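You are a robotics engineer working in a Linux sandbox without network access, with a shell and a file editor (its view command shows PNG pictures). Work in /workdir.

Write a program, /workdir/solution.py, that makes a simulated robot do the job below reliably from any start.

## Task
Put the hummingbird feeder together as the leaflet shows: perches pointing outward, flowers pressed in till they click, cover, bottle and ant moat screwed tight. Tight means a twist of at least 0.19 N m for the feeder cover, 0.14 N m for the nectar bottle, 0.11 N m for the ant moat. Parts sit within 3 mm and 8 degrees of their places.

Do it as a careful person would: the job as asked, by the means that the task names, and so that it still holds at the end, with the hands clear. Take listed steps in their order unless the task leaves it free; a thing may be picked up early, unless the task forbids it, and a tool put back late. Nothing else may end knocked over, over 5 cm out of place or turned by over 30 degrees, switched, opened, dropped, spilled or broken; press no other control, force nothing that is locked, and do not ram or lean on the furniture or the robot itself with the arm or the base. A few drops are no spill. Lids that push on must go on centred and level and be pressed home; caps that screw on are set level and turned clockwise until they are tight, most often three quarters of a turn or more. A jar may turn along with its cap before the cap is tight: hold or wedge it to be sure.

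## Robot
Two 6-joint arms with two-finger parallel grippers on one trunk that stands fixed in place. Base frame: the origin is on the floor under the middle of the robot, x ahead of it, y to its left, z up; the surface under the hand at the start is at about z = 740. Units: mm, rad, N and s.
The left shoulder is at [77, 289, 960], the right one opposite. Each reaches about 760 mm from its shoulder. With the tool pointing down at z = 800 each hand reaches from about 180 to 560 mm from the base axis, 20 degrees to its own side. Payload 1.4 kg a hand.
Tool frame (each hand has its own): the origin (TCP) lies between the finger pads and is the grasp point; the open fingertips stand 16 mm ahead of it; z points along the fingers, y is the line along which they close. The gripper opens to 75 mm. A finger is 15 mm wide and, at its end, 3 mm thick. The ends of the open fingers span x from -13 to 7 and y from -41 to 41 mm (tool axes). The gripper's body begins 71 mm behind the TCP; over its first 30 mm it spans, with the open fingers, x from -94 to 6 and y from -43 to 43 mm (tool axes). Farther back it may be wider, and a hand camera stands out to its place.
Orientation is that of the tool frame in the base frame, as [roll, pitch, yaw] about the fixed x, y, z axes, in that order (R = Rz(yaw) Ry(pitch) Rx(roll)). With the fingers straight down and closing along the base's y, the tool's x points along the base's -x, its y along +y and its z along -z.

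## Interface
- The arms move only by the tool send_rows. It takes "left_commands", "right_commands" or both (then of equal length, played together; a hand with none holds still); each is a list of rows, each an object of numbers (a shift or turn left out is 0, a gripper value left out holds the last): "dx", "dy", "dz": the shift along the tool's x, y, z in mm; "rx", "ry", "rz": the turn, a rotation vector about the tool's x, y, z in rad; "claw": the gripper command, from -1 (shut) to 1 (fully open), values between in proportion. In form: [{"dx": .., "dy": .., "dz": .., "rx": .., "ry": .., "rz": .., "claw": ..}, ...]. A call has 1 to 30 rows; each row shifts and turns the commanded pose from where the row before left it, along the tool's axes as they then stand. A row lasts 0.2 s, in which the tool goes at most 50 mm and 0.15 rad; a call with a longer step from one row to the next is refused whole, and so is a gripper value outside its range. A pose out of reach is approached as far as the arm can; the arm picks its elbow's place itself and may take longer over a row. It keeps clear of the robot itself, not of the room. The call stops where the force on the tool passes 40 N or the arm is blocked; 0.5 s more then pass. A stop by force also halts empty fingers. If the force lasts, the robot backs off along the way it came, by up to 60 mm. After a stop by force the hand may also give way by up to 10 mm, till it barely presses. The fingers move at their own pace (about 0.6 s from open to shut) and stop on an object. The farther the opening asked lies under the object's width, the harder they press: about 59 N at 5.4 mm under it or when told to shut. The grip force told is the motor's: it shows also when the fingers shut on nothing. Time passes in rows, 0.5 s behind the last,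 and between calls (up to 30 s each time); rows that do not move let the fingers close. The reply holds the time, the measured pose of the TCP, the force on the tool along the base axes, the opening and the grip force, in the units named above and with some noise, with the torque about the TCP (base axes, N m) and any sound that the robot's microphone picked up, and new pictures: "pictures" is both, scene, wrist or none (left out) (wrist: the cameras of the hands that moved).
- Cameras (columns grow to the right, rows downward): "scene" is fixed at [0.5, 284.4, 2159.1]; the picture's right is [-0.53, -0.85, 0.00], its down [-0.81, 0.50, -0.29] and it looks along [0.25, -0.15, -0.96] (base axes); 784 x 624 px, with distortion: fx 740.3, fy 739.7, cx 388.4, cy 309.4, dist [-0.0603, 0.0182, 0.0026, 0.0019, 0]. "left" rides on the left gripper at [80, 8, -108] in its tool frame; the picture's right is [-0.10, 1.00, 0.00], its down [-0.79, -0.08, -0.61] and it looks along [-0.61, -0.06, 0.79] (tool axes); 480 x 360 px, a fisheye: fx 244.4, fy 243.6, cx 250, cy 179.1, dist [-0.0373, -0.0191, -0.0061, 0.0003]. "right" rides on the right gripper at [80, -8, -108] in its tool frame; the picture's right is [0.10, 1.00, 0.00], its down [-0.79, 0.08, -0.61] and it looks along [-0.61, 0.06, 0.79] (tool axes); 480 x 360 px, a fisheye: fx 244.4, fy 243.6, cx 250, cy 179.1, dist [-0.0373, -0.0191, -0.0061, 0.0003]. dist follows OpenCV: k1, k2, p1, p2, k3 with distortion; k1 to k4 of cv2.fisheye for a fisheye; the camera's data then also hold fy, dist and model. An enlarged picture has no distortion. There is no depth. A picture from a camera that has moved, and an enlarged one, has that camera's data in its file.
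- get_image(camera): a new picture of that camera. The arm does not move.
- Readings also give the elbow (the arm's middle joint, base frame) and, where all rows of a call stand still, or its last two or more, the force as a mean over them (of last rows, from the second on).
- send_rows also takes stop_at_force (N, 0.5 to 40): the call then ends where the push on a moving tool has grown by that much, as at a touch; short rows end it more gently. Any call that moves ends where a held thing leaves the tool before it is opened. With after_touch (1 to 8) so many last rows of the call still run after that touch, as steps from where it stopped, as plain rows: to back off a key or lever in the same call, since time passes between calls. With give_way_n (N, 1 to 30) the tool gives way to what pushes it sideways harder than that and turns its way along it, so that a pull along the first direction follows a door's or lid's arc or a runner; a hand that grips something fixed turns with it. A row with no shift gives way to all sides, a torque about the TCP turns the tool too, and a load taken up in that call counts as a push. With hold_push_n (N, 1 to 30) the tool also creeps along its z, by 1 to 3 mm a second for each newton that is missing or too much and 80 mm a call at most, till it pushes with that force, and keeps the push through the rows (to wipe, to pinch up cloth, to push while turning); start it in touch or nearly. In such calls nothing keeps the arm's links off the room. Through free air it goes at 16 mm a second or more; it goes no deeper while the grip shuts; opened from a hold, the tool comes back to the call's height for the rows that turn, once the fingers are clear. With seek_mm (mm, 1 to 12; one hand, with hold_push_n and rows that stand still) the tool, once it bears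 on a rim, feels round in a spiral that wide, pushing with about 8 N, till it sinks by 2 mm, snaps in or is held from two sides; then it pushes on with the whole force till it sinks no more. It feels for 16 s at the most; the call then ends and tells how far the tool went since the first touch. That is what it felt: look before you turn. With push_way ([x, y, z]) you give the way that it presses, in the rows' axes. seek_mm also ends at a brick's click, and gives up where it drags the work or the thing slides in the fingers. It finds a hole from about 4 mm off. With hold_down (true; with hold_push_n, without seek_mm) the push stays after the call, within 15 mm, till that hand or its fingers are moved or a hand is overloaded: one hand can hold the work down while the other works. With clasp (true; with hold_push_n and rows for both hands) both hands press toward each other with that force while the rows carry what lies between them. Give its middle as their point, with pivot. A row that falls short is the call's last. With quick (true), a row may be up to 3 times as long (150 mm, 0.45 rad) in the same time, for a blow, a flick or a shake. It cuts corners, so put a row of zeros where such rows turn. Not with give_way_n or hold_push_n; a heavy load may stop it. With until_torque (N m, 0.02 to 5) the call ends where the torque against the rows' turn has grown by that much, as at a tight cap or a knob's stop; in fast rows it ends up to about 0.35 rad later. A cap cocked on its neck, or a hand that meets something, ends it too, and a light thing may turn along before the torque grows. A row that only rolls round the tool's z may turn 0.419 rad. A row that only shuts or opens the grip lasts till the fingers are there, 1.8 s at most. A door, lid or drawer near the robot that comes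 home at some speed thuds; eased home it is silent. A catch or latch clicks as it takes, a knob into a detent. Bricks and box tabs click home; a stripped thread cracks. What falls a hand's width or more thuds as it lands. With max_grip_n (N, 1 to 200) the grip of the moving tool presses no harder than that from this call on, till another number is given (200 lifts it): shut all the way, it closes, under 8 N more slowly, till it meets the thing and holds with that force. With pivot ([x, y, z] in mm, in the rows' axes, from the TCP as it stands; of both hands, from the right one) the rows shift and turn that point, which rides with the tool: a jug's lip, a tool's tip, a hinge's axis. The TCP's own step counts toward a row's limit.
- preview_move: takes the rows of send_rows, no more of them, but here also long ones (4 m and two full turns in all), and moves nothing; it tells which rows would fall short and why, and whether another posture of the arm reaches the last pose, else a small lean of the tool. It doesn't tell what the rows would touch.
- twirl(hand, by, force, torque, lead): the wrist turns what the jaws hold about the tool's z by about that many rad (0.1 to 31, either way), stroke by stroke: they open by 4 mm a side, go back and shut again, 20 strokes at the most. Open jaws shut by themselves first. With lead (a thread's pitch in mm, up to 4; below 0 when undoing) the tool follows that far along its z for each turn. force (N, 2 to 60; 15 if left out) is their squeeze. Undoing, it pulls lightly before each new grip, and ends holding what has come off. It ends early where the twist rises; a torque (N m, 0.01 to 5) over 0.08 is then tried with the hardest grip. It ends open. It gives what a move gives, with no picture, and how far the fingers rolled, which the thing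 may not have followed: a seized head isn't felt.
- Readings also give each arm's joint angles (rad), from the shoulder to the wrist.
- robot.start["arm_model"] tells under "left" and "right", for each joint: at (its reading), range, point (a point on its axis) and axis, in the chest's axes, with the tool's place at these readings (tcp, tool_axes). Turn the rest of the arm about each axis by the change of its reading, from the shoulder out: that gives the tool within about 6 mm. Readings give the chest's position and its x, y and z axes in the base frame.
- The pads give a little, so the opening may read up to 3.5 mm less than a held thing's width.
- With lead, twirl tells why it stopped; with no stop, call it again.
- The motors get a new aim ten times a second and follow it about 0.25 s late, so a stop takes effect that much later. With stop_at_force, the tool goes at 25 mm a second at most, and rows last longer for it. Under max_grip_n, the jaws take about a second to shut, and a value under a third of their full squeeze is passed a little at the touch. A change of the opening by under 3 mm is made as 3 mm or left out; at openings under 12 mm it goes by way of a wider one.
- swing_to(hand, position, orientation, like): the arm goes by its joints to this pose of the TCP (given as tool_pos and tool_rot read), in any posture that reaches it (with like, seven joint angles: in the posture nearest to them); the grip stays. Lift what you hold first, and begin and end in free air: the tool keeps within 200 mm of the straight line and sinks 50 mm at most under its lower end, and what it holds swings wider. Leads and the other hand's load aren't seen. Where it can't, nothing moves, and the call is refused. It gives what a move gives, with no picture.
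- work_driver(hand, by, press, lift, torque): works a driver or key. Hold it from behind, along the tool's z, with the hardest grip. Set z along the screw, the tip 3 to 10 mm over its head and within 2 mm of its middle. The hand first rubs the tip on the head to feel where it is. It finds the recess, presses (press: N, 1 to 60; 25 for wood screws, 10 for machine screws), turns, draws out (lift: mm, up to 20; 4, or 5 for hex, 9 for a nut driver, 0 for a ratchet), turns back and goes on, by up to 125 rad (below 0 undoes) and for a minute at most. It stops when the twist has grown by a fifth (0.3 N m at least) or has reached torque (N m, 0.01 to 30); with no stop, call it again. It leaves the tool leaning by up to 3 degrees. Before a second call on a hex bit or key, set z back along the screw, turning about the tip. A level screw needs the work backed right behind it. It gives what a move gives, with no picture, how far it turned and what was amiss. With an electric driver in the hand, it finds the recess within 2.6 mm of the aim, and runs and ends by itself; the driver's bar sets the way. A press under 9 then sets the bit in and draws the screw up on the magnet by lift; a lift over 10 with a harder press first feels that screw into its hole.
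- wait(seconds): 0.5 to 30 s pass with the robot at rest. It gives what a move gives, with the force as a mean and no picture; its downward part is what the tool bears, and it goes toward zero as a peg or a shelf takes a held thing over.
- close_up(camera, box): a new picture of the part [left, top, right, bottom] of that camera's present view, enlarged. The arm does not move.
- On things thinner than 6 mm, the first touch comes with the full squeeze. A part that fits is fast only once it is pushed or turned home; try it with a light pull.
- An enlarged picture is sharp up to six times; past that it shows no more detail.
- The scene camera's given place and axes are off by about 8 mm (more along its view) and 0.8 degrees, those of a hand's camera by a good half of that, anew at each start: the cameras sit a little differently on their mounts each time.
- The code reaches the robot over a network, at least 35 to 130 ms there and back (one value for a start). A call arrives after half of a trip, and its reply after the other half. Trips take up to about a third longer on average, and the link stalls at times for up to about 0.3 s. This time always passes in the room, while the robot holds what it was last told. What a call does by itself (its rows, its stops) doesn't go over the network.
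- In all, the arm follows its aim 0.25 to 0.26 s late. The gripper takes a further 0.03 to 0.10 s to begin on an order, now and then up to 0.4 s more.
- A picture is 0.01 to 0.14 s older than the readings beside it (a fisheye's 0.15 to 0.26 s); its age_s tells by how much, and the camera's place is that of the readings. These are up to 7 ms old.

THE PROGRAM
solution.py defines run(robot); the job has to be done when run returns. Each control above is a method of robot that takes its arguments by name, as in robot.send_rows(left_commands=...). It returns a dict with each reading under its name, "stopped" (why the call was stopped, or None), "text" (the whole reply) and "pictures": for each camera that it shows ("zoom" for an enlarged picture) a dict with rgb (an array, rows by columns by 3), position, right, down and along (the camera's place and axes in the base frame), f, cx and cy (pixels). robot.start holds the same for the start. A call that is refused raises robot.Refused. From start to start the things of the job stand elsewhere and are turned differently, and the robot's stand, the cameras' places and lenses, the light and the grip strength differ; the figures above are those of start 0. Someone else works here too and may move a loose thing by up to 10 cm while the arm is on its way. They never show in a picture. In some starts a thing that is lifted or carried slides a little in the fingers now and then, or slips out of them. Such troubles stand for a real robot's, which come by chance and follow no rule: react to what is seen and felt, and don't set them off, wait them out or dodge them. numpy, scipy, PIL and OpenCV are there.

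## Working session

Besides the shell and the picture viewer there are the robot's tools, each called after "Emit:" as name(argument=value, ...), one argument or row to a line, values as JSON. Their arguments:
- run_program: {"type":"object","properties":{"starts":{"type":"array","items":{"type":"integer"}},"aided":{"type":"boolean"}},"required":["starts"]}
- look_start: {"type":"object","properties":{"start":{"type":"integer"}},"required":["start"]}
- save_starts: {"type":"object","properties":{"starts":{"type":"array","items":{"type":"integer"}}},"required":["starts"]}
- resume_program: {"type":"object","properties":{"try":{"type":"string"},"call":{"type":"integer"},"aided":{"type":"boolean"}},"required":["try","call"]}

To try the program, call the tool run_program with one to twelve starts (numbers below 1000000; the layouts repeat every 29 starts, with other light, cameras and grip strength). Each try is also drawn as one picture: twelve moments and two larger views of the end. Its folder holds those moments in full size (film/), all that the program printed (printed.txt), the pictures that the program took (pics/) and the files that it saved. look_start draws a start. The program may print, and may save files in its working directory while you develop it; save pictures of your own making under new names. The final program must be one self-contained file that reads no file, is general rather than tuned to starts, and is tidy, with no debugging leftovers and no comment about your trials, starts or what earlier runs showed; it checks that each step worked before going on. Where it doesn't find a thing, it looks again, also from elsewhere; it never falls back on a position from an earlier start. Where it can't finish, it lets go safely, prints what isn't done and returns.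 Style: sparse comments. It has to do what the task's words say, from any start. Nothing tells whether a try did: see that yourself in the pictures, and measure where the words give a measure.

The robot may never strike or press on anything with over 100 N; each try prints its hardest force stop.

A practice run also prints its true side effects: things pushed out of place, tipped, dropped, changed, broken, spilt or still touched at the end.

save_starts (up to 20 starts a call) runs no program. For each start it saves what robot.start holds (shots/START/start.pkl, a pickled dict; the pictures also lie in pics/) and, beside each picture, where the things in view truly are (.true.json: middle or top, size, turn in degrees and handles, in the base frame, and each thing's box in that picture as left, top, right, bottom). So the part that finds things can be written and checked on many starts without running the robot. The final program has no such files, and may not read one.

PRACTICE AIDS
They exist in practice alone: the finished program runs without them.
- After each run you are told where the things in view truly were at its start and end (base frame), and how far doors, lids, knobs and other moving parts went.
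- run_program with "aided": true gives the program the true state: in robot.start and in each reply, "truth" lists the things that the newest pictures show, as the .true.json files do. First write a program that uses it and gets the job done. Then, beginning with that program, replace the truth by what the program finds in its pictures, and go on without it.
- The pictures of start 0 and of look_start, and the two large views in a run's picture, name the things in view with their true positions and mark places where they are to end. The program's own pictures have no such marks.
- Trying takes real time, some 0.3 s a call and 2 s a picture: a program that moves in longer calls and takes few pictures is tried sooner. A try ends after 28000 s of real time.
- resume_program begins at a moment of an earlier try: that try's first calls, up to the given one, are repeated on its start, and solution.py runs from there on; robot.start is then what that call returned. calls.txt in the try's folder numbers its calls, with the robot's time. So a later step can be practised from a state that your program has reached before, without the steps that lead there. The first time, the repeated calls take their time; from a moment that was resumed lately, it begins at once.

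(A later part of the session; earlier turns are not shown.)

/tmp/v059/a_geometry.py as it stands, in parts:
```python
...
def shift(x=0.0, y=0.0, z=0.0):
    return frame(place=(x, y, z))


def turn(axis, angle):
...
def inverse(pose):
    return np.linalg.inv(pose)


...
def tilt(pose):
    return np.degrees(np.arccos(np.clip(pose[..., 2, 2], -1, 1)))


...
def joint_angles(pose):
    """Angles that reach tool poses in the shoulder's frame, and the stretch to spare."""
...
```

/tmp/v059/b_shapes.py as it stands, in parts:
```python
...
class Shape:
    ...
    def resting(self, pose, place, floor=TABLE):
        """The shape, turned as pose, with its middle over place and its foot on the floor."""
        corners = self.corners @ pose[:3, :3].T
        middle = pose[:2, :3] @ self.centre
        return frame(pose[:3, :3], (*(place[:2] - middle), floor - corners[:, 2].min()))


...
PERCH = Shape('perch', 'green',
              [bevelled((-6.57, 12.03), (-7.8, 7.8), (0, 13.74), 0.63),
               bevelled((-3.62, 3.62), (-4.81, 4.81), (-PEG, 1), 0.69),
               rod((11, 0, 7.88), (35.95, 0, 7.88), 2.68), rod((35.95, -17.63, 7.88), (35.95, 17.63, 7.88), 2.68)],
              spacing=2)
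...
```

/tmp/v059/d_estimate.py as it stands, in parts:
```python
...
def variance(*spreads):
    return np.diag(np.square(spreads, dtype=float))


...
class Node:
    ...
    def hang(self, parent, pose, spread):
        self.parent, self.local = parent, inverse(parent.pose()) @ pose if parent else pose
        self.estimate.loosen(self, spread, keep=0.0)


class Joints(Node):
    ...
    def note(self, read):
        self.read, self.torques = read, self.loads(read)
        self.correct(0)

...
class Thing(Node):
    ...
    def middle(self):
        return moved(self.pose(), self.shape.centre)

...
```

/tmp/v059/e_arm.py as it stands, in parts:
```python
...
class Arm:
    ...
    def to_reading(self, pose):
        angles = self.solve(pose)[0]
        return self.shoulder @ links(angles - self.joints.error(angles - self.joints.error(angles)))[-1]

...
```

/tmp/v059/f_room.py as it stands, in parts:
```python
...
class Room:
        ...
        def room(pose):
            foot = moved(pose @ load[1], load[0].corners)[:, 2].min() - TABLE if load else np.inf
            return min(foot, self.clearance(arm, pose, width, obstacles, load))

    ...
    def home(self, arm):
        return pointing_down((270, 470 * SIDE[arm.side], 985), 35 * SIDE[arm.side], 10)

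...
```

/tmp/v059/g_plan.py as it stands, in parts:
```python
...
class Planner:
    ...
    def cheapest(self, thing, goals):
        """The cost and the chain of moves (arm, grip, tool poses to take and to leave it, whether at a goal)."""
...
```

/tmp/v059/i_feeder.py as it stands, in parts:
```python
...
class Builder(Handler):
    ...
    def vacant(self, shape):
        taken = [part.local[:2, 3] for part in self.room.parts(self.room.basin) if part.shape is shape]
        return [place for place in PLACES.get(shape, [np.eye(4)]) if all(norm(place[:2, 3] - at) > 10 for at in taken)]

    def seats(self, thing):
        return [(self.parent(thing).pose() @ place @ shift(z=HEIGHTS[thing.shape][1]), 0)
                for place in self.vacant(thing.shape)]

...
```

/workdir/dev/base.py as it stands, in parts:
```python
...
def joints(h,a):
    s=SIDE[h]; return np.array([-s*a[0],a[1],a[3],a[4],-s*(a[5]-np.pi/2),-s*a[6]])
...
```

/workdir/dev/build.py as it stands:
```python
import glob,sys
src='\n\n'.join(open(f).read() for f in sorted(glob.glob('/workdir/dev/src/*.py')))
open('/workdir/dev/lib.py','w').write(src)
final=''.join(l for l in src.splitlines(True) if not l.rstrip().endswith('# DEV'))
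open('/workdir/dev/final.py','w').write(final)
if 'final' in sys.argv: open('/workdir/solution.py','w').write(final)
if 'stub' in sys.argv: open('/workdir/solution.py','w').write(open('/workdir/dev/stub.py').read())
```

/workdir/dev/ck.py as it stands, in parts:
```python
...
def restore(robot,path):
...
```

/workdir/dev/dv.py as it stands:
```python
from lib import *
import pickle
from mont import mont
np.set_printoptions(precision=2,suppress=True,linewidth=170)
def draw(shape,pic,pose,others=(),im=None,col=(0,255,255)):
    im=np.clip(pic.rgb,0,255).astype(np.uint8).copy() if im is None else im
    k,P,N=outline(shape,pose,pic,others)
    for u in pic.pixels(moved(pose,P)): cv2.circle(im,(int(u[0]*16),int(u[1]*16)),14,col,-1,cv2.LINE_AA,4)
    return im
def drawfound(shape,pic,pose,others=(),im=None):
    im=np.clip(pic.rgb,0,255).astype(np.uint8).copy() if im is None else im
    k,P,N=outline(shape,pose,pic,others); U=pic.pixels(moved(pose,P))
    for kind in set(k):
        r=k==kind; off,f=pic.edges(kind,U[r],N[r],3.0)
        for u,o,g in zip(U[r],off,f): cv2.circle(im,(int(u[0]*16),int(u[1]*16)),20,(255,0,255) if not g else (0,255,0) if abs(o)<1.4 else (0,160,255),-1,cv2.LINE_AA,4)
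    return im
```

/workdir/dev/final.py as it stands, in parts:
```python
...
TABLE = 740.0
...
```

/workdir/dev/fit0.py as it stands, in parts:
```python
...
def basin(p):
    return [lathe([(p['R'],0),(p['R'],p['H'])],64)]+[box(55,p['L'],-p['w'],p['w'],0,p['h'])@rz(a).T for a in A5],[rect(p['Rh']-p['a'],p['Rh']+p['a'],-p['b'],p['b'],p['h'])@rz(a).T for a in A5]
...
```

View /workdir/pics/m.png

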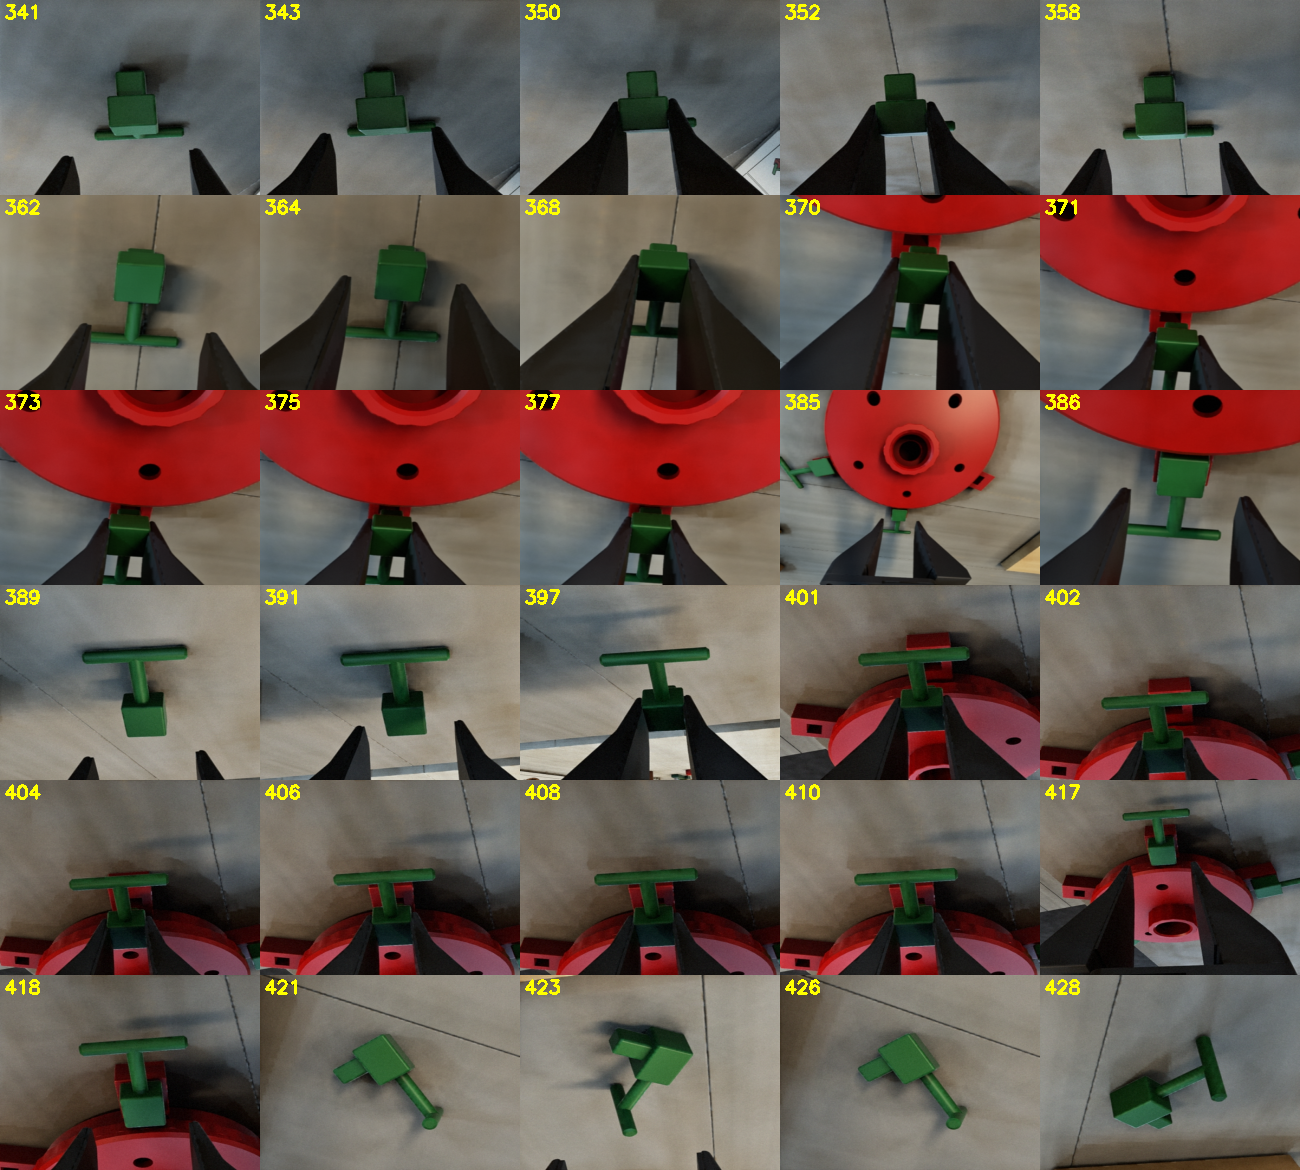

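```bash
cd /workdir/dev; ls; cat ck.py cur.py; awk '$2>1380' ../runs/059_start433/calls.txt | awk '{printf "%s:%s:%s  ", $1,$2,substr($4,1,2)}'; ls ../runs/059_start433/pics | sort -n | tail -2; sed -n 330,445p src/f_room.py
```

```text
__pycache__
a.txt
b.txt
b15
ba.py
base.py
build.py
cal10.pkl
cal18.pkl
cal2.pkl
cal8.pkl
calls.py
ck.py
cur.py
cur_perch.py
dump.py
dv.py
ed.py
ev.py
exp.py
fake.py
final.py
fit0.py
g1.py
g2.py
g3.py
g4.py
g4b.py
lg
lib.py
mont.py
obs.pkl
offset
ov_310.jpg
ov_312.jpg
ov_316.jpg
ov_318.jpg
ov_319.jpg
ov_321.jpg
ov_323.jpg
ov_325.jpg
ov_327.jpg
ov_329.jpg
ov_331.jpg
ov_333.jpg
ov_335.jpg
ov_339.jpg
ov_340.jpg
ov_341.jpg
ov_343.jpg
ov_345.jpg
ov_347.jpg
ov_350.jpg
ov_351.jpg
ov_352.jpg
ov_353.jpg
ov_355.jpg
ov_356.jpg
ov_357.jpg
ov_358.jpg
ov_359.jpg
ov_360.jpg
ov_361.jpg
ov_362.jpg
ov_363.jpg
ov_364.jpg
ov_366.jpg
ov_367.jpg
ov_368.jpg
ov_370.jpg
ov_371.jpg
ov_372.jpg
ov_373.jpg
ov_374.jpg
ov_375.jpg
ov_376.jpg
ov_377.jpg
ov_378.jpg
ov_379.jpg
ov_380.jpg
ov_381.jpg
ov_382.jpg
ov_383.jpg
ov_384.jpg
ov_385.jpg
ov_752.jpg
ov_754.jpg
rec.py
rp.py
seg
sfit.py
sfit2.py
sm.py
src
stub.py
t1.py
t10.py
t11.py
t12.py
t13.py
t14.py
t15.py
t16.py
t17.py
t18.py
t19.py
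t2.py
t20.py
t21.py
t22.py
t23.py
t24.py
t25.py
t26.py
t27.py
t28.py
t29.py
t3.py
t30.py
t31.py
t32.py
t33.py
t34.py
t35.py
t36.py
t37.py
t38.py
t39.py
t4.py
t40.py
t41.py
t42.py
t43.py
t44.py
t45.py
t46.py
t47.py
t48.py
t49.py
t5.py
t6.py
t60.py
t7.py
t8.py
t9.py
tn.py
tr.py
truth.py
v1.py
zs.py
import pickle
def save(job,name=None):
    import lib
    class P(pickle.Pickler):
        def persistent_id(s,o):
            if o is job.robot: return 'robot'
            if o is job.planner.grips: return 'grips'
            if isinstance(o,lib.Shape): return o.name.upper()
    n=job.robot.n
    P(open(f'ck_{n}.pkl','wb')).dump(job); print('CHECKPOINT',n,name)
def restore(robot,path):
    import lib
    class U(pickle.Unpickler):
        def persistent_load(s,k): return robot if k=='robot' else None if k=='planner' else lib.all_grips() if k=='grips' else getattr(lib,k)
    job=U(open(path,'rb')).load()
    if job.planner is None:
        job.planner=lib.Planner(job.room)
        for t in job.room.things: t.failures=0
        for arm in job.room.arms: arm.sounds=''
    job.room.__dict__.setdefault('hints',[])
    if robot is not None: robot.n=int(path.split('_')[-1][:-4]); open('offset','w').write(str(robot.n))
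    return job
from exp import *
import lib
def main(robot): lib.run(robot)
761:1380.1:cl  762:1380.3:cl  763:1387.0:se  764:1387.0:cl  765:1387.3:cl  766:1388.5:cl  767:1391.5:cl  768:1391.8:cl  769:1392.0:cl  770:1395.4:se  771:1395.5:cl  772:1395.8:cl  773:1396.0:cl  774:1399.4:se  775:1399.5:cl  776:1399.7:cl  777:1400.0:cl  778:1403.4:se  779:1403.5:cl  780:1403.7:cl  781:1404.0:cl  782:1407.4:se  783:1407.5:cl  784:1407.8:cl  785:1408.0:cl  786:1411.5:se  787:1411.6:cl  788:1411.8:cl  789:1412.0:cl  790:1415.5:se  791:1415.6:cl  792:1415.9:cl  793:1416.1:cl  794:1419.5:se  795:1421.3:se  796:1428.0:se  797:1429.8:se  798:1431.6:se  799:1432.6:se  800:1434.7:se  801:1442.2:se  802:1444.8:se  803:1444.9:cl  804:1446.8:se  805:1449.0:se  806:1449.2:cl  807:1449.4:cl  808:1451.7:se  809:1453.3:se  810:1454.7:se  811:1461.2:se  812:1462.6:se  813:1463.6:se  814:1463.7:cl  815:1474.0:se  816:1475.2:se  817:1475.3:cl  818:1475.6:cl  819:1477.9:se  820:1480.1:se  821:1482.0:se  822:1483.4:se  823:1489.8:se  824:1491.2:se  825:1492.2:se  826:1492.3:cl  827:1502.2:se  828:1503.4:se  829:1503.5:cl  830:1503.7:cl  831:1506.1:se  832:1508.3:se  833:1509.9:se  834:1511.3:se  835:1517.9:se  836:1519.3:se  837:1520.4:se  838:1520.5:cl  839:1530.5:se  840:1531.8:se  841:1531.9:cl  842:1532.1:cl  843:1534.4:se  844:1536.6:se  845:1538.5:se  846:1539.9:se  847:1546.3:se  848:1547.7:se  849:1548.8:se  850:1548.9:cl  851:1559.3:se  852:1560.6:se  853:1560.7:cl  854:1560.9:cl  855:1563.2:se  856:1564.0:se  857:1565.8:se  858:1567.1:se  859:1568.9:se  860:1570.2:se  861:1571.8:se  862:1573.1:se  863:1574.7:se  864:1576.0:se  865:1577.6:se  866:1579.0:se  867:1580.9:se  868:1582.9:se  869:1584.7:se  870:1586.2:se  871:1588.0:se  872:1589.4:se  873:1590.9:se  874:1597.5:se  875:1599.5:se  876:1601.2:se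  916_zoom.json
916_zoom.png
    def clearance(self, arm, pose, opening, obstacles, load=None, limit=25.0):
        """The least distance from the hand at a pose, and from a load (shape, pose in the hand), to anything."""
        points, solids, balls, back = obstacles
        hand = gripper(opening)
        corners, body = moved(pose, hand.corners), arm.body(arm.solve(pose)[0])
        least = min(CHEST.distance(moved(pose, hand.surface), limit),
                    corners[:, 2].min() - TABLE, body[:, 2].min() - 45 - TABLE,
                    (back + 35 + 0.2 * (corners[:, 2] - TABLE) - corners[:, 0]).min(),
                    norm(balls[:, None] - body).min() - 100, norm(balls[:, None] - corners).min() - 60,
                    *(solid.distance(moved(local, corners), limit) for solid, local in solids))
        high = points[points[:, 2] > body[-12:, 2].min() - 45 - limit]
        least = min(least, norm(high[:, None] - body[-12:]).min(initial=np.inf) - 45)
        for shape, place in [(hand, pose)] + ([(load[0], pose @ load[1])] if load else []):
            within = np.square(points - moved(place, shape.centre)) @ np.ones(3) < (shape.radius + limit) ** 2
            near = moved(inverse(place), points[within])
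            least = min([least] + [piece.distance(near, limit) for piece in shape.pieces])
        return least

    def raised(self, arm, pose, height):
        """A pose higher up, leaning or drawn in as far as the arm's reach demands."""
        inward = unit(arm.shoulder[:2, 3] - pose[:2, 3])
        for pull, lean in ((0, 0), (0, 8), (0, -8), (0.3, 0), (0, 16), (0, -16), (0.3, 16),
                           (0.7, 0), (0.7, 25), (1.2, 0), (1.2, 35)):
            tipped = twist(np.array([0, 0, 0, -inward[1], inward[0], 0]) * lean) @ pose
            via = frame(tipped[:3, :3], pose[:3, 3] + (*(pull * height * inward), height))
            if arm.solve(via)[1] > 2:
                return via
        return self.raised(arm, pose, height - 20) if height > 20 else pose

    def route(self, arm, goal, opening):
        """Tool poses from here to a goal: the lowest of some arches that stays clear, or else a detour."""
        obstacles, start = self.obstacles(arm), arm.pose()
        load = (arm.load.shape, arm.load.local) if arm.load else None
        width = max(opening, arm.opening)

        def room(pose):
            foot = moved(pose @ load[1], load[0].corners)[:, 2].min() - TABLE if load else np.inf
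            return min(foot, self.clearance(arm, pose, width, obstacles, load))

        def detours():
            low, chance = min(start[2, 3], goal[2, 3]), np.random.default_rng(0)
            arches = []
            for height in (0, 25, 55, 90, 130, 180, 240, 300):
                arches.append([self.raised(arm, pose, max(0, low + height - pose[2, 3])) for pose in (start, goal)])
                yield arches[-1]
            for first, last in arches[::2]:
                yield first, self.home(arm), last
            for first, last in arches * 25:
                middle = arm.true_pose(arm.solve(np.array([first, last]))[0].mean(0) + chance.normal(0, 22, 6))
                if best[0] < -3 and arm.solve(middle)[1] > 4:
                    yield first, middle, last

        ends, best = (room(start), room(goal)), (-np.inf, None)
        for vias in detours():
            path = self.sweep(arm, [start, *vias, goal], 22.0 if load else 32.0)
            spare = np.inf
            for pose in path:
                needed = min(16, *(0.6 * min(end, 15) - 1 + 0.2 * gap(pose, place)[0]
                                   for end, place in zip(ends, (start, goal))))
                spare = min(spare, room(pose) - needed)
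                if spare < min(0, best[0]):
                    break
            if spare >= 0:
                return path
            best = max(best, (spare, path), key=lambda pair: pair[0])
        if best[0] < -8:
            raise NoWay('no clear way was found')
        return best[1]

    def sweep(self, arm, poses, pace):
        """Steps through poses by the joints, slowing down at each."""
        path = []
        for a, b in zip(poses, poses[1:]):
            first, last = arm.solve(a)[0], arm.solve(b)[0]
            fine = arm.true_pose(np.linspace(first, last, 11))
            steps = np.array([gap(c, d) for c, d in zip(fine, fine[1:])]).max(0) * 10
            count = int(np.ceil(max(steps[0] / pace, steps[1] / 6.5) - 0.01))
            if count:
                strides = np.minimum(np.minimum(np.arange(count + 2), np.arange(count + 2)[::-1]), 2) + 1
                path += list(arm.true_pose(first + np.outer(np.cumsum(strides) / strides.sum(), last - first)))
        return path or poses[-1:]

    def travel(self, arm, goal, opening=None):
        arm.go(self.route(arm, goal, arm.opening if opening is None else opening), opening)
        if gap(arm.pose(), goal)[0] > 8:
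            arm.go(arm.straight(goal))

    def home(self, arm):
        return pointing_down((270, 470 * SIDE[arm.side], 985), 35 * SIDE[arm.side], 10)

    def viewpoints(self, arm, place, distances, floor,
                   leans=(-15, 0, 15, 30), yaws=(-60, -30, 0, 30, 60), rolls=(-40, 0, 40)):
        """Tool poses that show a place in the free part of the camera's picture."""
        heading = np.degrees(np.arctan2(*(place[:2] - arm.shoulder[:2, 3])[::-1]))
        sight = turn(X, 18)[:3, 2]
        poses = []
        for distance, yaw, lean, roll in itertools.product(distances, yaws, leans, rolls):
            pose = pointing_down((0, 0, 0), heading + yaw, lean, roll)
            poses.append(shift(*(place - moved(pose @ arm.camera.local, distance * sight))) @ pose)
        poses = np.array(poses)
        return poses[(arm.solve(poses)[1] > 8) & (poses[:, 2, 3] > floor) & (poses[:, 0, 3] > 190)]

    def hidden(self, arm, poses, points, *without):
        """The share of the points that is hidden from an arm's camera at each of some tool poses."""
        other, eyes = self.other(arm), (poses @ arm.camera.local)[:, :3, 3]
        screens = [(thing.shape, thing.pose()) for thing in self.known(*without)]
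        screens.append((gripper(other.opening), other.pose()))
        blocked = np.zeros((len(points), len(eyes)), bool)
        for row, point in zip(blocked, points):
            row |= (norm(np.cross(other.body()[:, None] - point, unit(eyes - point))) < 50).any(0)
            for piece in gripper(arm.opening).pieces:
                row |= piece.entry(arm.camera.local[:3, 3], np.einsum('ni,nij->nj', point - eyes, poses[:, :3, :3])) < 1
            for shape, pose in screens:
                for piece in shape.pieces:
                    row |= piece.entry(moved(inverse(pose), point), (eyes - point) @ pose[:3, :3]) < 1
        return blocked.mean(0)
```

```bash
cd /workdir/dev; ls ../runs/*start24/ ../runs/*start140/ ../runs/*start53/ 2>/dev/null | head -40; ls -d ../runs/04[6-9]* ../runs/05* | tr '\n' ' '; cat exp.py stub.py; sed -n 140,330p src/f_room.py
```

```text
../runs/012_start24/:
calls.txt
data.pkl
film
film.png
log.txt
pics
printed.txt
rec.pkl
solution.py

../runs/047_start24/:
calls.txt
ck_168.pkl
ck_196.pkl
ck_224.pkl
ck_273.pkl
ck_298.pkl
ck_50.pkl
film
film.png
log.txt
ov_101.jpg
ov_103.jpg
ov_105.jpg
ov_111.jpg
ov_113.jpg
ov_114.jpg
ov_116.jpg
ov_118.jpg
ov_120.jpg
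ov_122.jpg
ov_124.jpg
ov_126.jpg
ov_128.jpg
ov_137.jpg
ov_139.jpg
ov_149.jpg
ov_159.jpg
ov_171.jpg
../runs/046_start10 ../runs/046_start11 ../runs/046_start12 ../runs/046_start13 ../runs/046_start14 ../runs/046_start15 ../runs/046_start16 ../runs/046_start17 ../runs/046_start18 ../runs/046_start7 ../runs/046_start8 ../runs/046_start9 ../runs/047_start19 ../runs/047_start20 ../runs/047_start21 ../runs/047_start22 ../runs/047_start23 ../runs/047_start24 ../runs/047_start25 ../runs/047_start26 ../runs/047_start27 ../runs/047_start28 ../runs/047_start29 ../runs/047_start7 ../runs/048_start1 ../runs/048_start16 ../runs/048_start2 ../runs/048_start20 ../runs/048_start22 ../runs/048_start23 ../runs/048_start24 ../runs/048_start25 ../runs/048_start27 ../runs/048_start3 ../runs/048_start4 ../runs/048_start5 ../runs/049_start116 ../runs/049_start122 ../runs/049_start123 ../runs/049_start124 ../runs/049_start125 ../runs/049_start126 ../runs/049_start127 ../runs/049_start128 ../runs/049_start129 ../runs/049_start130 ../runs/049_start131 ../runs/049_start133 ../runs/050_start204 ../runs/050_start205 ../runs/050_start206 ../runs/050_start207 ../runs/050_start221 ../runs/050_start222 ../runs/050_start223 ../runs/050_start224 ../runs/050_start225 ../runs/050_start226 ../runs/050_start229 ../runs/050_start231 ../runs/056_start1014 ../runs/056_start1016 ../runs/056_start1018 ../runs/056_start1032 ../runs/056_start1088 ../runs/056_start206 ../runs/057_start1014 ../runs/057_start1016 ../runs/057_start1017 ../runs/057_start1018 ../runs/057_start1032 ../runs/057_start1044 ../runs/057_start1074 ../runs/057_start1088 ../runs/057_start1098 ../runs/057_start206 ../runs/058_start295 ../runs/058_start296 ../runs/058_start297 ../runs/058_start298 ../runs/058_start299 ../runs/058_start300 ../runs/058_start301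 ../runs/058_start302 ../runs/058_start303 ../runs/058_start304 ../runs/058_start305 ../runs/058_start306 ../runs/059_start406 ../runs/059_start407 ../runs/059_start409 ../runs/059_start413 ../runs/059_start418 ../runs/059_start423 ../runs/059_start426 ../runs/059_start429 ../runs/059_start430 ../runs/059_start431 ../runs/059_start433 ../runs/059_start434 from dv import *
from rec import *
import time, ck, contextlib, traceback, importlib
def show(room):
    for t in room.things: print(t.shape.name,t.known,t.middle().round(1),tilt(t.pose()).round(1),'foot',round(t.corners()[:,2].min(),1))
    for arm in room.arms: print(arm.joints.errors, untwist(arm.flange.local), untwist(inverse(arm.shoulder)@arm.base.local))
def run(robot):
    robot=Rec(robot); t0=time.process_time(); msg=''
    import cur
    with open('log.txt','w',buffering=1) as f, contextlib.redirect_stdout(f):
        try: msg=cur.main(robot)
        except Capped: msg='CAPPED'; print('Not finished: capped')
        except Exception: msg=traceback.format_exc()[-900:]; print(msg)
    print('cpu',round(time.process_time()-t0),'calls',robot.n,msg)
def extra(r):
    return ' | '.join(l for l in r['text'].split('\n') if not l.startswith(('time_s','left_','right_','chest','left joints','right joints')))
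def say(job,arm,tag=''):
    r=arm.reply; s=arm.side
    print(tag,job.robot.n,'t',r['time_s'],'tcp',arm.pose()[:3,3].round(2),'roll',round(arm.joints.read[5]),'F',r[s+'_wrist_force'],'M',r[s+'_moment'],'w',arm.opening,r['stopped'] or '',extra(r))
def yaw(p): return round(np.degrees(np.arctan2(p[1,0],p[0,0])),1)
def start(robot,run,n):
    import glob
    job=ck.restore(robot,folder(run)+f'/ck_{n}.pkl'); job.__class__=Builder; return job,job.room
def spin(arm,axis,angle,step=7.5,rest=0,**o):
    n=int(np.ceil(abs(angle)/step)); t=arm.pose()
    return arm.follow([axis@turn(Z,-a)@inverse(axis)@t for a in np.linspace(0,angle,n+1)[1:]],rest=rest,**o)
def tq(arm):
    r=arm.reply; s=arm.side
    return 'roll %d Mz %.2f F %s z %.1f %s%s'%(arm.joints.read[5],r[s+'_moment'][2],r[s+'_wrist_force'],arm.pose()[2,3],r['stopped'] or '',extra(r))
def see(job,arm,things=None):
    room=job.room; basin,cover=room.basin,room.cover
    basin.hang(None,basin.pose(),variance(3,3,.2,.05,.05,10)); cover.hang(None,cover.pose(),variance(3,3,2,1,1,20))
    for t in (cover,basin):
        pic=room.zoom(arm.camera,t.corners(),10); best=None
        for a in range(-36,36,9):
            m=Match(t.shape,pic,inverse(arm.camera.pose())@t.pose()@turn(Z,a),variance(3,3,2,1,1,6),room.around(arm.camera,t),14)
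            if best is None or m.merit>best.merit: best=m
        t.local=t.local@turn(Z,untwist(inverse(t.pose())@arm.camera.pose()@best.pose)[5]); room.accept(arm.camera,t,best)
    print('  see',job.robot.n,'basin',basin.pose()[:3,3].round(1),round(yaw(basin.pose())%72,1),'rel',untwist(inverse(basin.pose())@cover.pose()).round(1)[:5],round((yaw(cover.pose())-yaw(basin.pose()))%72,1))
_track=Room.track; _adopt=Room.adopt; _snap=Room.snap; _look=Room.look
def snap(self,*a,**k):
    p=_snap(self,*a,**k); Room.pic=p; return p
def look(self,arm,thing,*a,**k):
    r=_look(self,arm,thing,*a,**k); p=Room.pic; im=None
    try:
        for t in [thing]+([self.cover] if thing is self.basin and self.cover.fitted else []):
            im=draw(t.shape,p,inverse(p.camera.pose())@t.pose(),self.around(p.camera,t),im)
        cv2.imwrite(f'ov_{self.robot.n}.jpg',im[...,::-1])
    except Exception as e: print('overlay',e)
    return r
Room.snap=snap; Room.look=look
import sys; sys.path.insert(0,'/workdir/dev')
import importlib, exp
def run(robot): exp.run(robot)

    def floors(self, thing, eye, place):
        """Heights of the surfaces that a thing may lie on, if it is seen towards a place."""
        floors = [TABLE]
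        for other in self.known() if thing.shape not in FLAT else ():
            pose, core = other.pose(), other.shape.core
            ray = (place - eye)[None] @ pose[:3, :3]
            if other.shape in FLAT and core.entry(moved(inverse(pose), eye), ray)[0] < np.inf:
                floors.append(pose[2, 3] + core.high[2])
        return floors

    def recognise(self, picture, thing, place, lenience=0.0, ways=None):
        """The best match of a loose thing near a place, over the ways that it may lie; a poor one leaves a hint."""
        shape, eye, parts = thing.shape, picture.camera.pose(), self.parts(thing)
        whole = shape.carrying([(part.shape, inverse(thing.pose()) @ part.pose(), part.fitted) for part in parts])
        others, last = self.around(picture.camera, thing, *parts), inverse(eye) @ thing.pose()
        spread = variance(20, 20, 20, 2, 2, 10) if shape in FLAT else variance(20, 20, 20, 12, 12, 12)

        def unmoved(match):
            return thing.known and shape not in FLAT and alike(shape.nearest(match.pose, last), last)

        def worth(match):
            return match.merit - 4 * (abs(tilt(eye @ match.pose) - USUAL_TILT[shape]) > 6) + 12 * unmoved(match)

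        matches = [Match(whole, picture, last, spread, others, 12)] if thing.known else []
        for floor in self.floors(thing, eye[:3, 3], place):
            poses = []
            for way in ways or (ALL_ROUND if parts else LIKELY[shape]):
                pose = shape.resting(way, place, floor)
                rise = (moved(pose, shape.centre)[2] - place[2]) / (eye[2, 3] - place[2])
                poses.append(inverse(eye) @ shift(*(rise * (eye[:3, 3] - place))[:2]) @ pose)
            poses = [pose for pose in poses if moved(pose, shape.centre)[2] > 40]
            matches += search(whole, picture, poses, spread, others) if poses else []
        if not matches:
            return None
        best = max(matches, key=worth)
        if shape in FLIPS:
            best = max(best, Match(whole, picture, best.pose @ FLIPS[shape], spread, others, 10), key=worth)
        if (thing.known or parts) and best.score > 0.5:
            twins = shape.nearest(best.pose, last) @ shape.symmetries[:None if parts else 1]
            matches = [Match(whole, picture, pose, spread, others, 3) for pose in twins]
            best = max(matches, key=lambda match: match.merit + 8 * (match is matches[0]))
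        foot = moved(eye @ best.pose, shape.corners)[:, 2].min() - TABLE
        doubt = 12 + 0.04 * norm(best.pose[:3, 3])
        self.last = best.score, best.merit, foot  # DEV
        needed = 0.6 if parts else 0.65 if shape.rings or unmoved(best) else 0.75 - lenience
        if best.score > needed and best.merit > 20 - 80 * lenience and -doubt < foot < doubt + 35 * (shape not in FLAT):
            return best
        self.hints.append((shape, place, best.score))

    def adopt(self, camera, thing, match):
        """Takes a match as the thing's pose, afresh unless it agrees with what was known."""
        pose = camera.pose() @ match.pose
        afresh = not thing.known or self.estimate.weigh(camera, thing, match)[1] > 60
        if afresh:
            if thing.shape in FLAT:
                self.lay(thing, pose, 50, 30)
            else:
                thing.hang(None, pose, variance(50, 50, 50, 30, 30, 30))
            thing.known = True
        self.accept(camera, thing, match)
        if afresh and thing.shape not in FLAT:
            self.rest(thing, camera)

    def lay(self, thing, pose, slack, swing):
        thing.hang(None, shift(z=TABLE - pose[2, 3]) @ levelled(pose), variance(slack, slack, 0.2, 0.05, 0.05, swing))

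    def turned(self, picture, thing):
        """Finds how a part has turned on its seat."""
        pose, others = inverse(picture.camera.pose()) @ thing.pose(), self.around(picture.camera, thing)
        best = max((Match(thing.shape, picture, pose @ turn(Z, angle), variance(1, 1, 2, 1, 1, 6), others, 14)
                    for angle in range(-36, 36, 8)), key=lambda match: match.merit)
        thing.local = thing.local @ turn(Z, untwist(inverse(pose) @ best.pose)[5])
        self.track(picture, thing)

    def rest(self, thing, camera):
        """A loose thing lies on the table, unless it is seen against something that could bear it."""
        eye, place = camera.pose()[:3, 3], thing.middle()
        height = place[2] - thing.corners()[:, 2].min()
        places = eye + np.outer((TABLE + height + np.array([0, 25]) - eye[2]) / (place - eye)[2], place - eye)
        for other in self.known():
            corners = moved(inverse(other.pose()), places) * (1, 1, 0) + (0, 0, 5)
            if other.shape in FLAT and min(piece.distance(corners, 20) for piece in other.shape.pieces) < 10:
                return self.estimate.ground(thing, TABLE + 10, 8)
        self.estimate.ground(thing, TABLE, 0.7)

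    def spots(self, picture, thing):
        """Places where a wide picture has the thing's colour and nothing known accounts for it."""
        shape, eye = thing.shape, picture.camera.pose()
        taken = np.zeros(picture.size[::-1], np.uint8)
        for other, pose in self.around(picture.camera, thing):
            if other.colour == shape.colour:
                picture.paint(other.pieces, pose, taken)
        mask = picture.colour('ring' if shape.rings else shape.colour)[1].astype(np.uint8)
        mask &= 1 - cv2.dilate(taken, np.ones((9, 9)))
        if shape.rings:
            _, labels, stats, _ = cv2.connectedComponentsWithStats(mask)
            mask &= stats[labels, 2:4].max(-1) >= 12
            span = 45 * picture.focal[0] / (eye[2, 3] - TABLE)
            mask = cv2.morphologyEx(mask, cv2.MORPH_CLOSE, np.ones((int(span) | 1,) * 2))
        _, _, stats, centres = cv2.connectedComponentsWithStats(mask)
        places = []
        for area, centre in zip(stats[1:, cv2.CC_STAT_AREA], centres[1:]):
            ray = eye[:3, :3] @ picture.ray(centre) if area > 12 else np.zeros(3)
            if ray[2] < -0.4:
                run = (TABLE + min(shape.centre[2], 28) + 4 - eye[2, 3]) / ray[2]
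                if AREAS[shape][0] < area * (run / picture.focal[0]) ** 2 < AREAS[shape][1]:
                    places.append(eye[:3, 3] + run * ray)
        return places

    def reach_of(self, place):
        return min(norm(place[:2] - arm.shoulder[:2, 3]) for arm in self.arms)

    def discover(self, wide, things, lenience=0.0, limit=3):
        """Looks closely where a wide picture may show things."""
        failed = []
        for thing in things:
            places = [place for place in self.spots(wide, thing) if self.reach_of(place) < 790 and place[0] > 170
                      and not any(shape is thing.shape and norm(place - spot) < 8 for shape, spot in failed)]
            for place in sorted(places, key=self.reach_of)[:limit]:
                picture = self.zoom(wide.camera, place[None], thing.shape.radius * 1.25 + 12)
                match = self.recognise(picture, thing, place, lenience)
                if not match and wide.camera.arm and thing.shape in (PERCH, FLOWER, MOAT):
                    match = self.recognise(picture, thing, place, lenience, ANY_WAY)
                print('   discover', wide.camera.name, thing.shape.name, place.round(), np.round(self.last, 2), bool(match))  # DEV
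                if match:
                    self.adopt(wide.camera, thing, match)
                    break
                failed.append((thing.shape, place))

    def scan(self, camera, things, lenience=0.0, limit=3):
        """Searches a camera's view; from afar, the pale bottle shows only in enlarged tiles."""
        plain = [thing for thing in things if camera.arm or thing is not self.bottle]
        self.discover(self.snap(camera), plain, lenience, limit)
        tiles = np.array([(x, y, TABLE + 40) for x in (370, 620) for y in (-500, -250, 0, 250, 500)], float)
        for place in sorted(tiles, key=lambda place: norm(place - (520, -250, TABLE))):
            sight = moved(inverse(camera.pose()), place)
            in_view = not camera.arm or norm(sight) < 650 and unit(sight)[2] > 0.55
            if in_view and self.bottle in things and not self.bottle.known:
                self.discover(self.zoom(camera, place[None], 175), [self.bottle], lenience)

    def look(self, arm, thing, points=None, margin=6):
        """Takes a close picture of a thing, or of points near it, and refines its pose."""
        spread = self.estimate.expect(arm.camera, thing)[2]
        margin += min(50, 2 * np.sqrt(np.trace(spread[:3, :3])))
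        picture = self.zoom(arm.camera, thing.corners() if points is None else points, margin)
        if arm.load not in (None, thing):
            self.estimate.loosen(arm.load, variance(0.15, 0.15, 0.15, *[9 / arm.load.shape.radius] * 3))
            self.track(picture, arm.load, thorough=False)
        seen = self.track(picture, thing)
        if thing is self.basin and self.cover.fitted:
            seen = max(seen, self.track(picture, self.cover), key=[None, False, True].index)
        if not seen and thing.parent is None:
            match = self.recognise(picture, thing, thing.middle())
            if match:
                self.adopt(arm.camera, thing, match)
                seen = True
        print('   look', self.robot.n, arm.side, thing.shape.name, seen, np.round(self.last, 2), thing.middle().round(1), tilt(thing.pose()).round(1))  # DEV
        return seen

    def look_around(self, arm, thing):
        """Refines the poses of the things that lie close to one."""
        place = thing.middle()
        for other in self.known(thing, *self.parts(thing)):
            near = norm(moved(other.pose(), other.shape.surface) - place).min() < thing.shape.radius + 22
            if near and other.parent is None:
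                self.track(self.zoom(arm.camera, place[None], thing.shape.radius + 60), other)
                print('   around', other.shape.name, np.round(self.last, 2))  # DEV

    # Room to move

    def ground(self):
        """Axes and bounds of the rectangle around all places where things were found: that much is table."""
        yaw = np.degrees(np.arctan2(*self.board.pose()[1::-1, 0])) if self.board.known else 0
        axes = turn(Z, 45 - (yaw + 45) % 90)[:2, :2]
        points = np.vstack(self.footprints)[:, :2] @ axes.T
        return axes, points.min(0), points.max(0)

    def obstacles(self, arm, *without, parked=False):
        """Points on all that the arm may meet, large solids, balls that fill the other arm, the leaflet's least x."""
        other, things = self.other(arm), self.known(arm.load, *without)
        if not self.basin.known and self.parts(self.basin):
            things += [self.basin, *self.parts(self.basin)]
        pose = self.home(other) if parked else other.pose()
        points = [moved(thing.pose(), thing.shape.surface) for thing in things]
        points.append(moved(pose, gripper(other.opening).surface))
        solids = [(thing.shape.core, inverse(thing.pose())) for thing in things if thing.shape.radius > 50]
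        back = max([620] + [corners[:, 0].max() for corners in self.footprints])
        return np.vstack(points), solids, other.body(other.solve(pose)[0]), back

    def clearance(self, arm, pose, opening, obstacles, load=None, limit=25.0):
```

```bash
cd /workdir/dev; ls ../runs/048_start24/ck*; cat > t61.py <<'E'
from exp import *
import glob, os, types, sys
f=sorted(glob.glob('/workdir/runs/048_start24/ck_*.pkl'),key=lambda f:int(f.split('_')[-1][:-4]))
for p in f:
    job=ck.restore(None,p)
    if sum(t.fitted for t in job.room.things if t.shape is PERCH)==4: break
print(p); room=job.room; job.robot=room.robot=types.SimpleNamespace(n=0)
perch=next(t for t in room.things if t.shape is PERCH and not t.fitted)
seat=job.vacant(PERCH)[0]; a=np.degrees(np.arctan2(seat[1,3],seat[0,3]))
room.basin.local=shift(332,-58,TABLE)@turn(Z,149-a)
for arm in room.arms:
    arm.reading=arm.to_reading(room.home(arm)); arm.joints.note(joint_angles(inverse(arm.shoulder)@arm.reading)[0])
for t in room.things: print(t.shape.name,t.middle().round(),t.fitted)
for roll in (73,-73):
  for yaw in (55,):
    perch.hang(None,PERCH.resting(turn(Z,yaw)@turn(Y,-16)@turn(X,roll),np.array([424,489,0.])),variance(1,1,1,2,2,2))
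    print(roll,yaw,perch.middle().round(1))
    stand=room.basin.local
    for angle in (0,70,150,240):
        room.basin.local=stand@turn(Z,-angle); t0=time.time()
        c,m=job.planner.cheapest(perch,job.seats(perch))
        print('  ',angle,round(c,1),round(time.time()-t0,1),m and [(x[0].side,x[1].kind,round(180-tilt(x[2])),round(180-tilt(x[3])),x[3][:3,3].round()) for x in m])
    room.basin.local=stand
E
OMP_NUM_THREADS=1 python t61.py
```

```text
../runs/048_start24/ck_184.pkl
../runs/048_start24/ck_241.pkl
../runs/048_start24/ck_265.pkl
../runs/048_start24/ck_330.pkl
../runs/048_start24/ck_379.pkl
../runs/048_start24/ck_418.pkl
../runs/048_start24/ck_446.pkl
../runs/048_start24/ck_475.pkl
../runs/048_start24/ck_49.pkl
../runs/048_start24/ck_508.pkl
../runs/048_start24/ck_539.pkl
../runs/048_start24/ck_607.pkl
../runs/048_start24/ck_748.pkl
../runs/048_start24/ck_908.pkl
/workdir/runs/048_start24/ck_379.pkl
basin [337. -58. 753.] False
cover [332. -58. 775.] True
board [454. 294. 750.] False
block [ 599. -302.  755.] False
bottle [ 678. -352.  769.] False
moat [ 383. -432.  763.] False
perch [422. -50. 757.] True
perch [354. 504. 747.] False
perch [ 264. -117.  756.] True
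perch [ 367. -141.  757.] True
perch [352.  30. 756.] True
flower [300. 305. 750.] False
flower [319. 119. 750.] False
flower [378. 340. 752.] False
flower [ 487. -172.  749.] False
flower [550. 442. 750.] False
73 55 [424.  489.  753.3]
   0 30.2 0.8 [('left', 'rod', 16, 16, array([307., 204., 768.])), ('right', 'ends', 47, 38, array([ 452., -316.,  775.])), ('right', 'main', 17, 10, array([269., -20., 775.]))]
   70 29.8 0.6 [('left', 'rod', 16, 16, array([307., 204., 768.])), ('left', 'ends', 36, 47, array([486., 482., 771.])), ('left', 'main', 37, 10, array([347.,  21., 775.]))]
   150 27.8 0.4 [('left', 'rod', 16, 16, array([307., 204., 768.])), ('left', 'ends', 36, 47, array([292., 220., 771.])), ('left', 'main', 17, 10, array([405., -59., 775.]))]
   240 28.2 0.4 [('left', 'rod', 16, 16, array([307., 204., 768.])), ('left', 'ends', 36, 47, array([292., 220., 771.])), ('left', 'main', 17, 10, array([ 331., -131.,  775.]))]
-73 55 [424.  489.  753.3]
   0 24.1 0.8 [('left', 'ends', 47, 38, array([302., 217., 775.])), ('right', 'main', 17, 10, array([269., -20., 775.]))]
   70 22.6 0.7 [('left', 'ends', 47, 38, array([302., 217., 775.])), ('right', 'main', 17, 10, array([346.,  14., 775.]))]
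   150 19.1 0.2 [('left', 'ends', 47, 38, array([297., 201., 775.])), ('left', 'main', 17, 10, array([405., -59., 775.]))]
   240 19.5 0.2 [('left', 'ends', 47, 38, array([297., 201., 775.])), ('left', 'main', 17, 10, array([ 331., -131.,  775.]))]
```

```bash
cd /workdir/dev; python build.py stub; cat ../solution.py; cat rec.py
```

```text
import sys; sys.path.insert(0,'/workdir/dev')
import importlib, exp
def run(robot): exp.run(robot)
import pickle, time, numpy as np, cv2
class Capped(BaseException): pass
class Rec:
    cap=1700
    def __init__(s,robot): s.robot=robot; s.start=robot.start; s.Refused=robot.Refused; s.n=0; s.f=open('rec.pkl','wb'); s.put('start',{},robot.start); s.truth=None
    def put(s,name,kw,r):
        r=dict(r)
        if 'pictures' in r and r['pictures']: r['pictures']={k:{**v,'rgb':cv2.imencode('.png',v['rgb'])[1]} for k,v in r['pictures'].items()}
        pickle.dump((name,kw,r),s.f); s.f.flush()
    def __getattr__(s,name):
        f=getattr(s.robot,name)
        def call(**kw):
            if s.n>s.cap: raise Capped()
            r=f(**kw); s.n+=1; s.put(name,kw,r)
            if r.get('truth'): s.truth=r['truth']
            return r
        return call
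def load(path):
    out=[]; f=open(path,'rb')
    while True:
        try: n,kw,r=pickle.load(f)
        except EOFError: return out
        out.append((n,kw,r))
def dec(r):
    r=dict(r)
    if r.get('pictures'): r['pictures']={k:{**v,'rgb':cv2.imdecode(v['rgb'],-1)} for k,v in r['pictures'].items()}
    return r
class Replay:
    class Refused(Exception): pass
    def __init__(s,path): s.log=load(path); s.start=dec(s.log[0][2]); s.n=0; s.truth=None
    def __getattr__(s,name):
        def call(**kw):
            s.n+=1
            if s.n>=len(s.log) or s.log[s.n][0]!=name: raise EOFError(f'diverged at {s.n}: {name}')
            return dec(s.log[s.n][2])
        return call
def folder(run):
    import os,glob
    d=f'/workdir/runs/{run}'
    return d if os.path.isdir(d) else sorted(glob.glob(d+'*'))[0]
```

Emit:
run_program(
  starts=[430,433],
  aided=true,
)

```text
start 430: the program ran to its end; ended at 1627 s after 872 calls; force stops 0; side effects: none; picture: runs/060_start430/film.png
truly, at the start (base frame, mm): feeder basin middle [518.0, -6.0, 754.0], turned -105.0 degrees; perch middle [350.0, 502.0, 746.0], turned -101.0 degrees; perch middle [300.0, 181.0, 746.0], turned -134.0 degrees; perch middle [530.0, 238.0, 752.0], turned -98.0 degrees; perch middle [351.0, -17.0, 746.0], turned -169.0 degrees; perch middle [598.0, 231.0, 746.0], turned -62.0 degrees; feeder cover middle [357.0, -211.0, 756.0], turned 81.0 degrees; feeding flower middle [318.0, 117.0, 750.0], turned 160.0 degrees; feeding flower middle [375.0, 338.0, 752.0], turned 116.0 degrees; feeding flower middle [296.0, 303.0, 750.0], turned -15.0 degrees; feeding flower middle [545.0, 441.0, 750.0], turned 20.0 degrees; feeding flower middle [283.0, -41.0, 750.0],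 turned -110.0 degrees; nectar bottle middle [678.0, -350.0, 768.0], turned -101.0 degrees; ant moat middle [385.0, -432.0, 762.0], turned 26.0 degrees; bottle block middle [599.0, -300.0, 755.0], turned -61.0 degrees; drying board middle [450.0, 290.0, 750.0], turned -90.0 degrees
truly, at the end (base frame, mm): feeder basin middle [343.0, -47.0, 754.0], turned 178.0 degrees; perch middle [346.0, 38.0, 757.0], turned 89.0 degrees; perch middle [394.0, -128.0, 757.0], turned -55.0 degrees; perch middle [257.0, -22.0, 757.0], turned 160.0 degrees; perch middle [287.0, -125.0, 757.0], turned -127.0 degrees; perch middle [430.0, -27.0, 757.0], turned 17.0 degrees; feeder cover middle [343.0, -53.0, 776.0], turned 3.0 degrees; feeding flower middle [367.0, -16.0, 776.0], turned 78.0 degrees; feeding flower middle [386.0, -64.0, 776.0], turned 72.0 degrees; feeding flower middle [316.0, -18.0, 776.0], turned 149.0 degrees; feeding flower middle [345.0, -97.0, 776.0], turned -76.0 degrees; feeding flower middle [302.0, -68.0, 776.0], turned 140.0 degrees; nectar bottle middle [343.0, -53.0, 860.0], turned 82.0 degrees; ant moat middle [343.0, -53.0, 970.0], turned 117.0 degrees; drying board middle [451.0, 290.0, 750.0], turned -90.0 degrees; bottle block middle [599.0, -300.0, 755.0], turned -61.0 degrees
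cpu 183 calls 872 None

start 433: the program ran to its end; ended at 1414 s after 813 calls; force stops 0; side effects: none; picture: runs/060_start433/film.png
truly, at the start (base frame, mm): feeder basin middle [624.0, 101.0, 754.0], turned -107.0 degrees; perch middle [620.0, 488.0, 755.0], turned 136.0 degrees; perch middle [416.0, 240.0, 746.0], turned 32.0 degrees; perch middle [464.0, 405.0, 746.0], turned 115.0 degrees; perch middle [390.0, 506.0, 746.0], turned -178.0 degrees; perch middle [415.0, 132.0, 746.0], turned 100.0 degrees; feeder cover middle [436.0, -250.0, 756.0], turned 23.0 degrees; feeding flower middle [459.0, 453.0, 750.0], turned -2.0 degrees; feeding flower middle [566.0, 557.0, 750.0], turned 149.0 degrees; feeding flower middle [382.0, 328.0, 750.0], turned 84.0 degrees; feeding flower middle [409.0, 383.0, 750.0], turned 155.0 degrees; feeding flower middle [645.0, 347.0, 750.0], turned 80.0 degrees; nectar bottle middle [414.0, 33.0, 768.0], turned 80.0 degrees; ant moat middle [501.0, -108.0, 762.0], turned 80.0 degrees; drying board middle [550.0, 390.0, 750.0], turned -90.0 degrees
truly, at the end (base frame, mm): feeder basin middle [434.0, -185.0, 754.0], turned -153.0 degrees; perch middle [517.0, -232.0, 757.0], turned -27.0 degrees; perch middle [346.0, -204.0, 757.0], turned -171.0 degrees; perch middle [422.0, -280.0, 757.0], turned -98.0 degrees; perch middle [501.0, -126.0, 757.0], turned 45.0 degrees; perch middle [395.0, -109.0, 757.0], turned 116.0 degrees; feeder cover middle [436.0, -190.0, 776.0], turned -129.0 degrees; feeding flower middle [447.0, -233.0, 776.0], turned -93.0 degrees; feeding flower middle [480.0, -193.0, 776.0], turned -66.0 degrees; feeding flower middle [402.0, -162.0, 776.0], turned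 54.0 degrees; feeding flower middle [452.0, -149.0, 776.0], turned 118.0 degrees; feeding flower middle [399.0, -214.0, 776.0], turned -82.0 degrees; nectar bottle middle [436.0, -190.0, 870.0], turned 164.0 degrees; ant moat middle [517.0, -8.0, 773.0], turned 79.0 degrees; drying board middle [550.0, 390.0, 750.0], turned -90.0 degrees
cpu 116 calls 813 None
```

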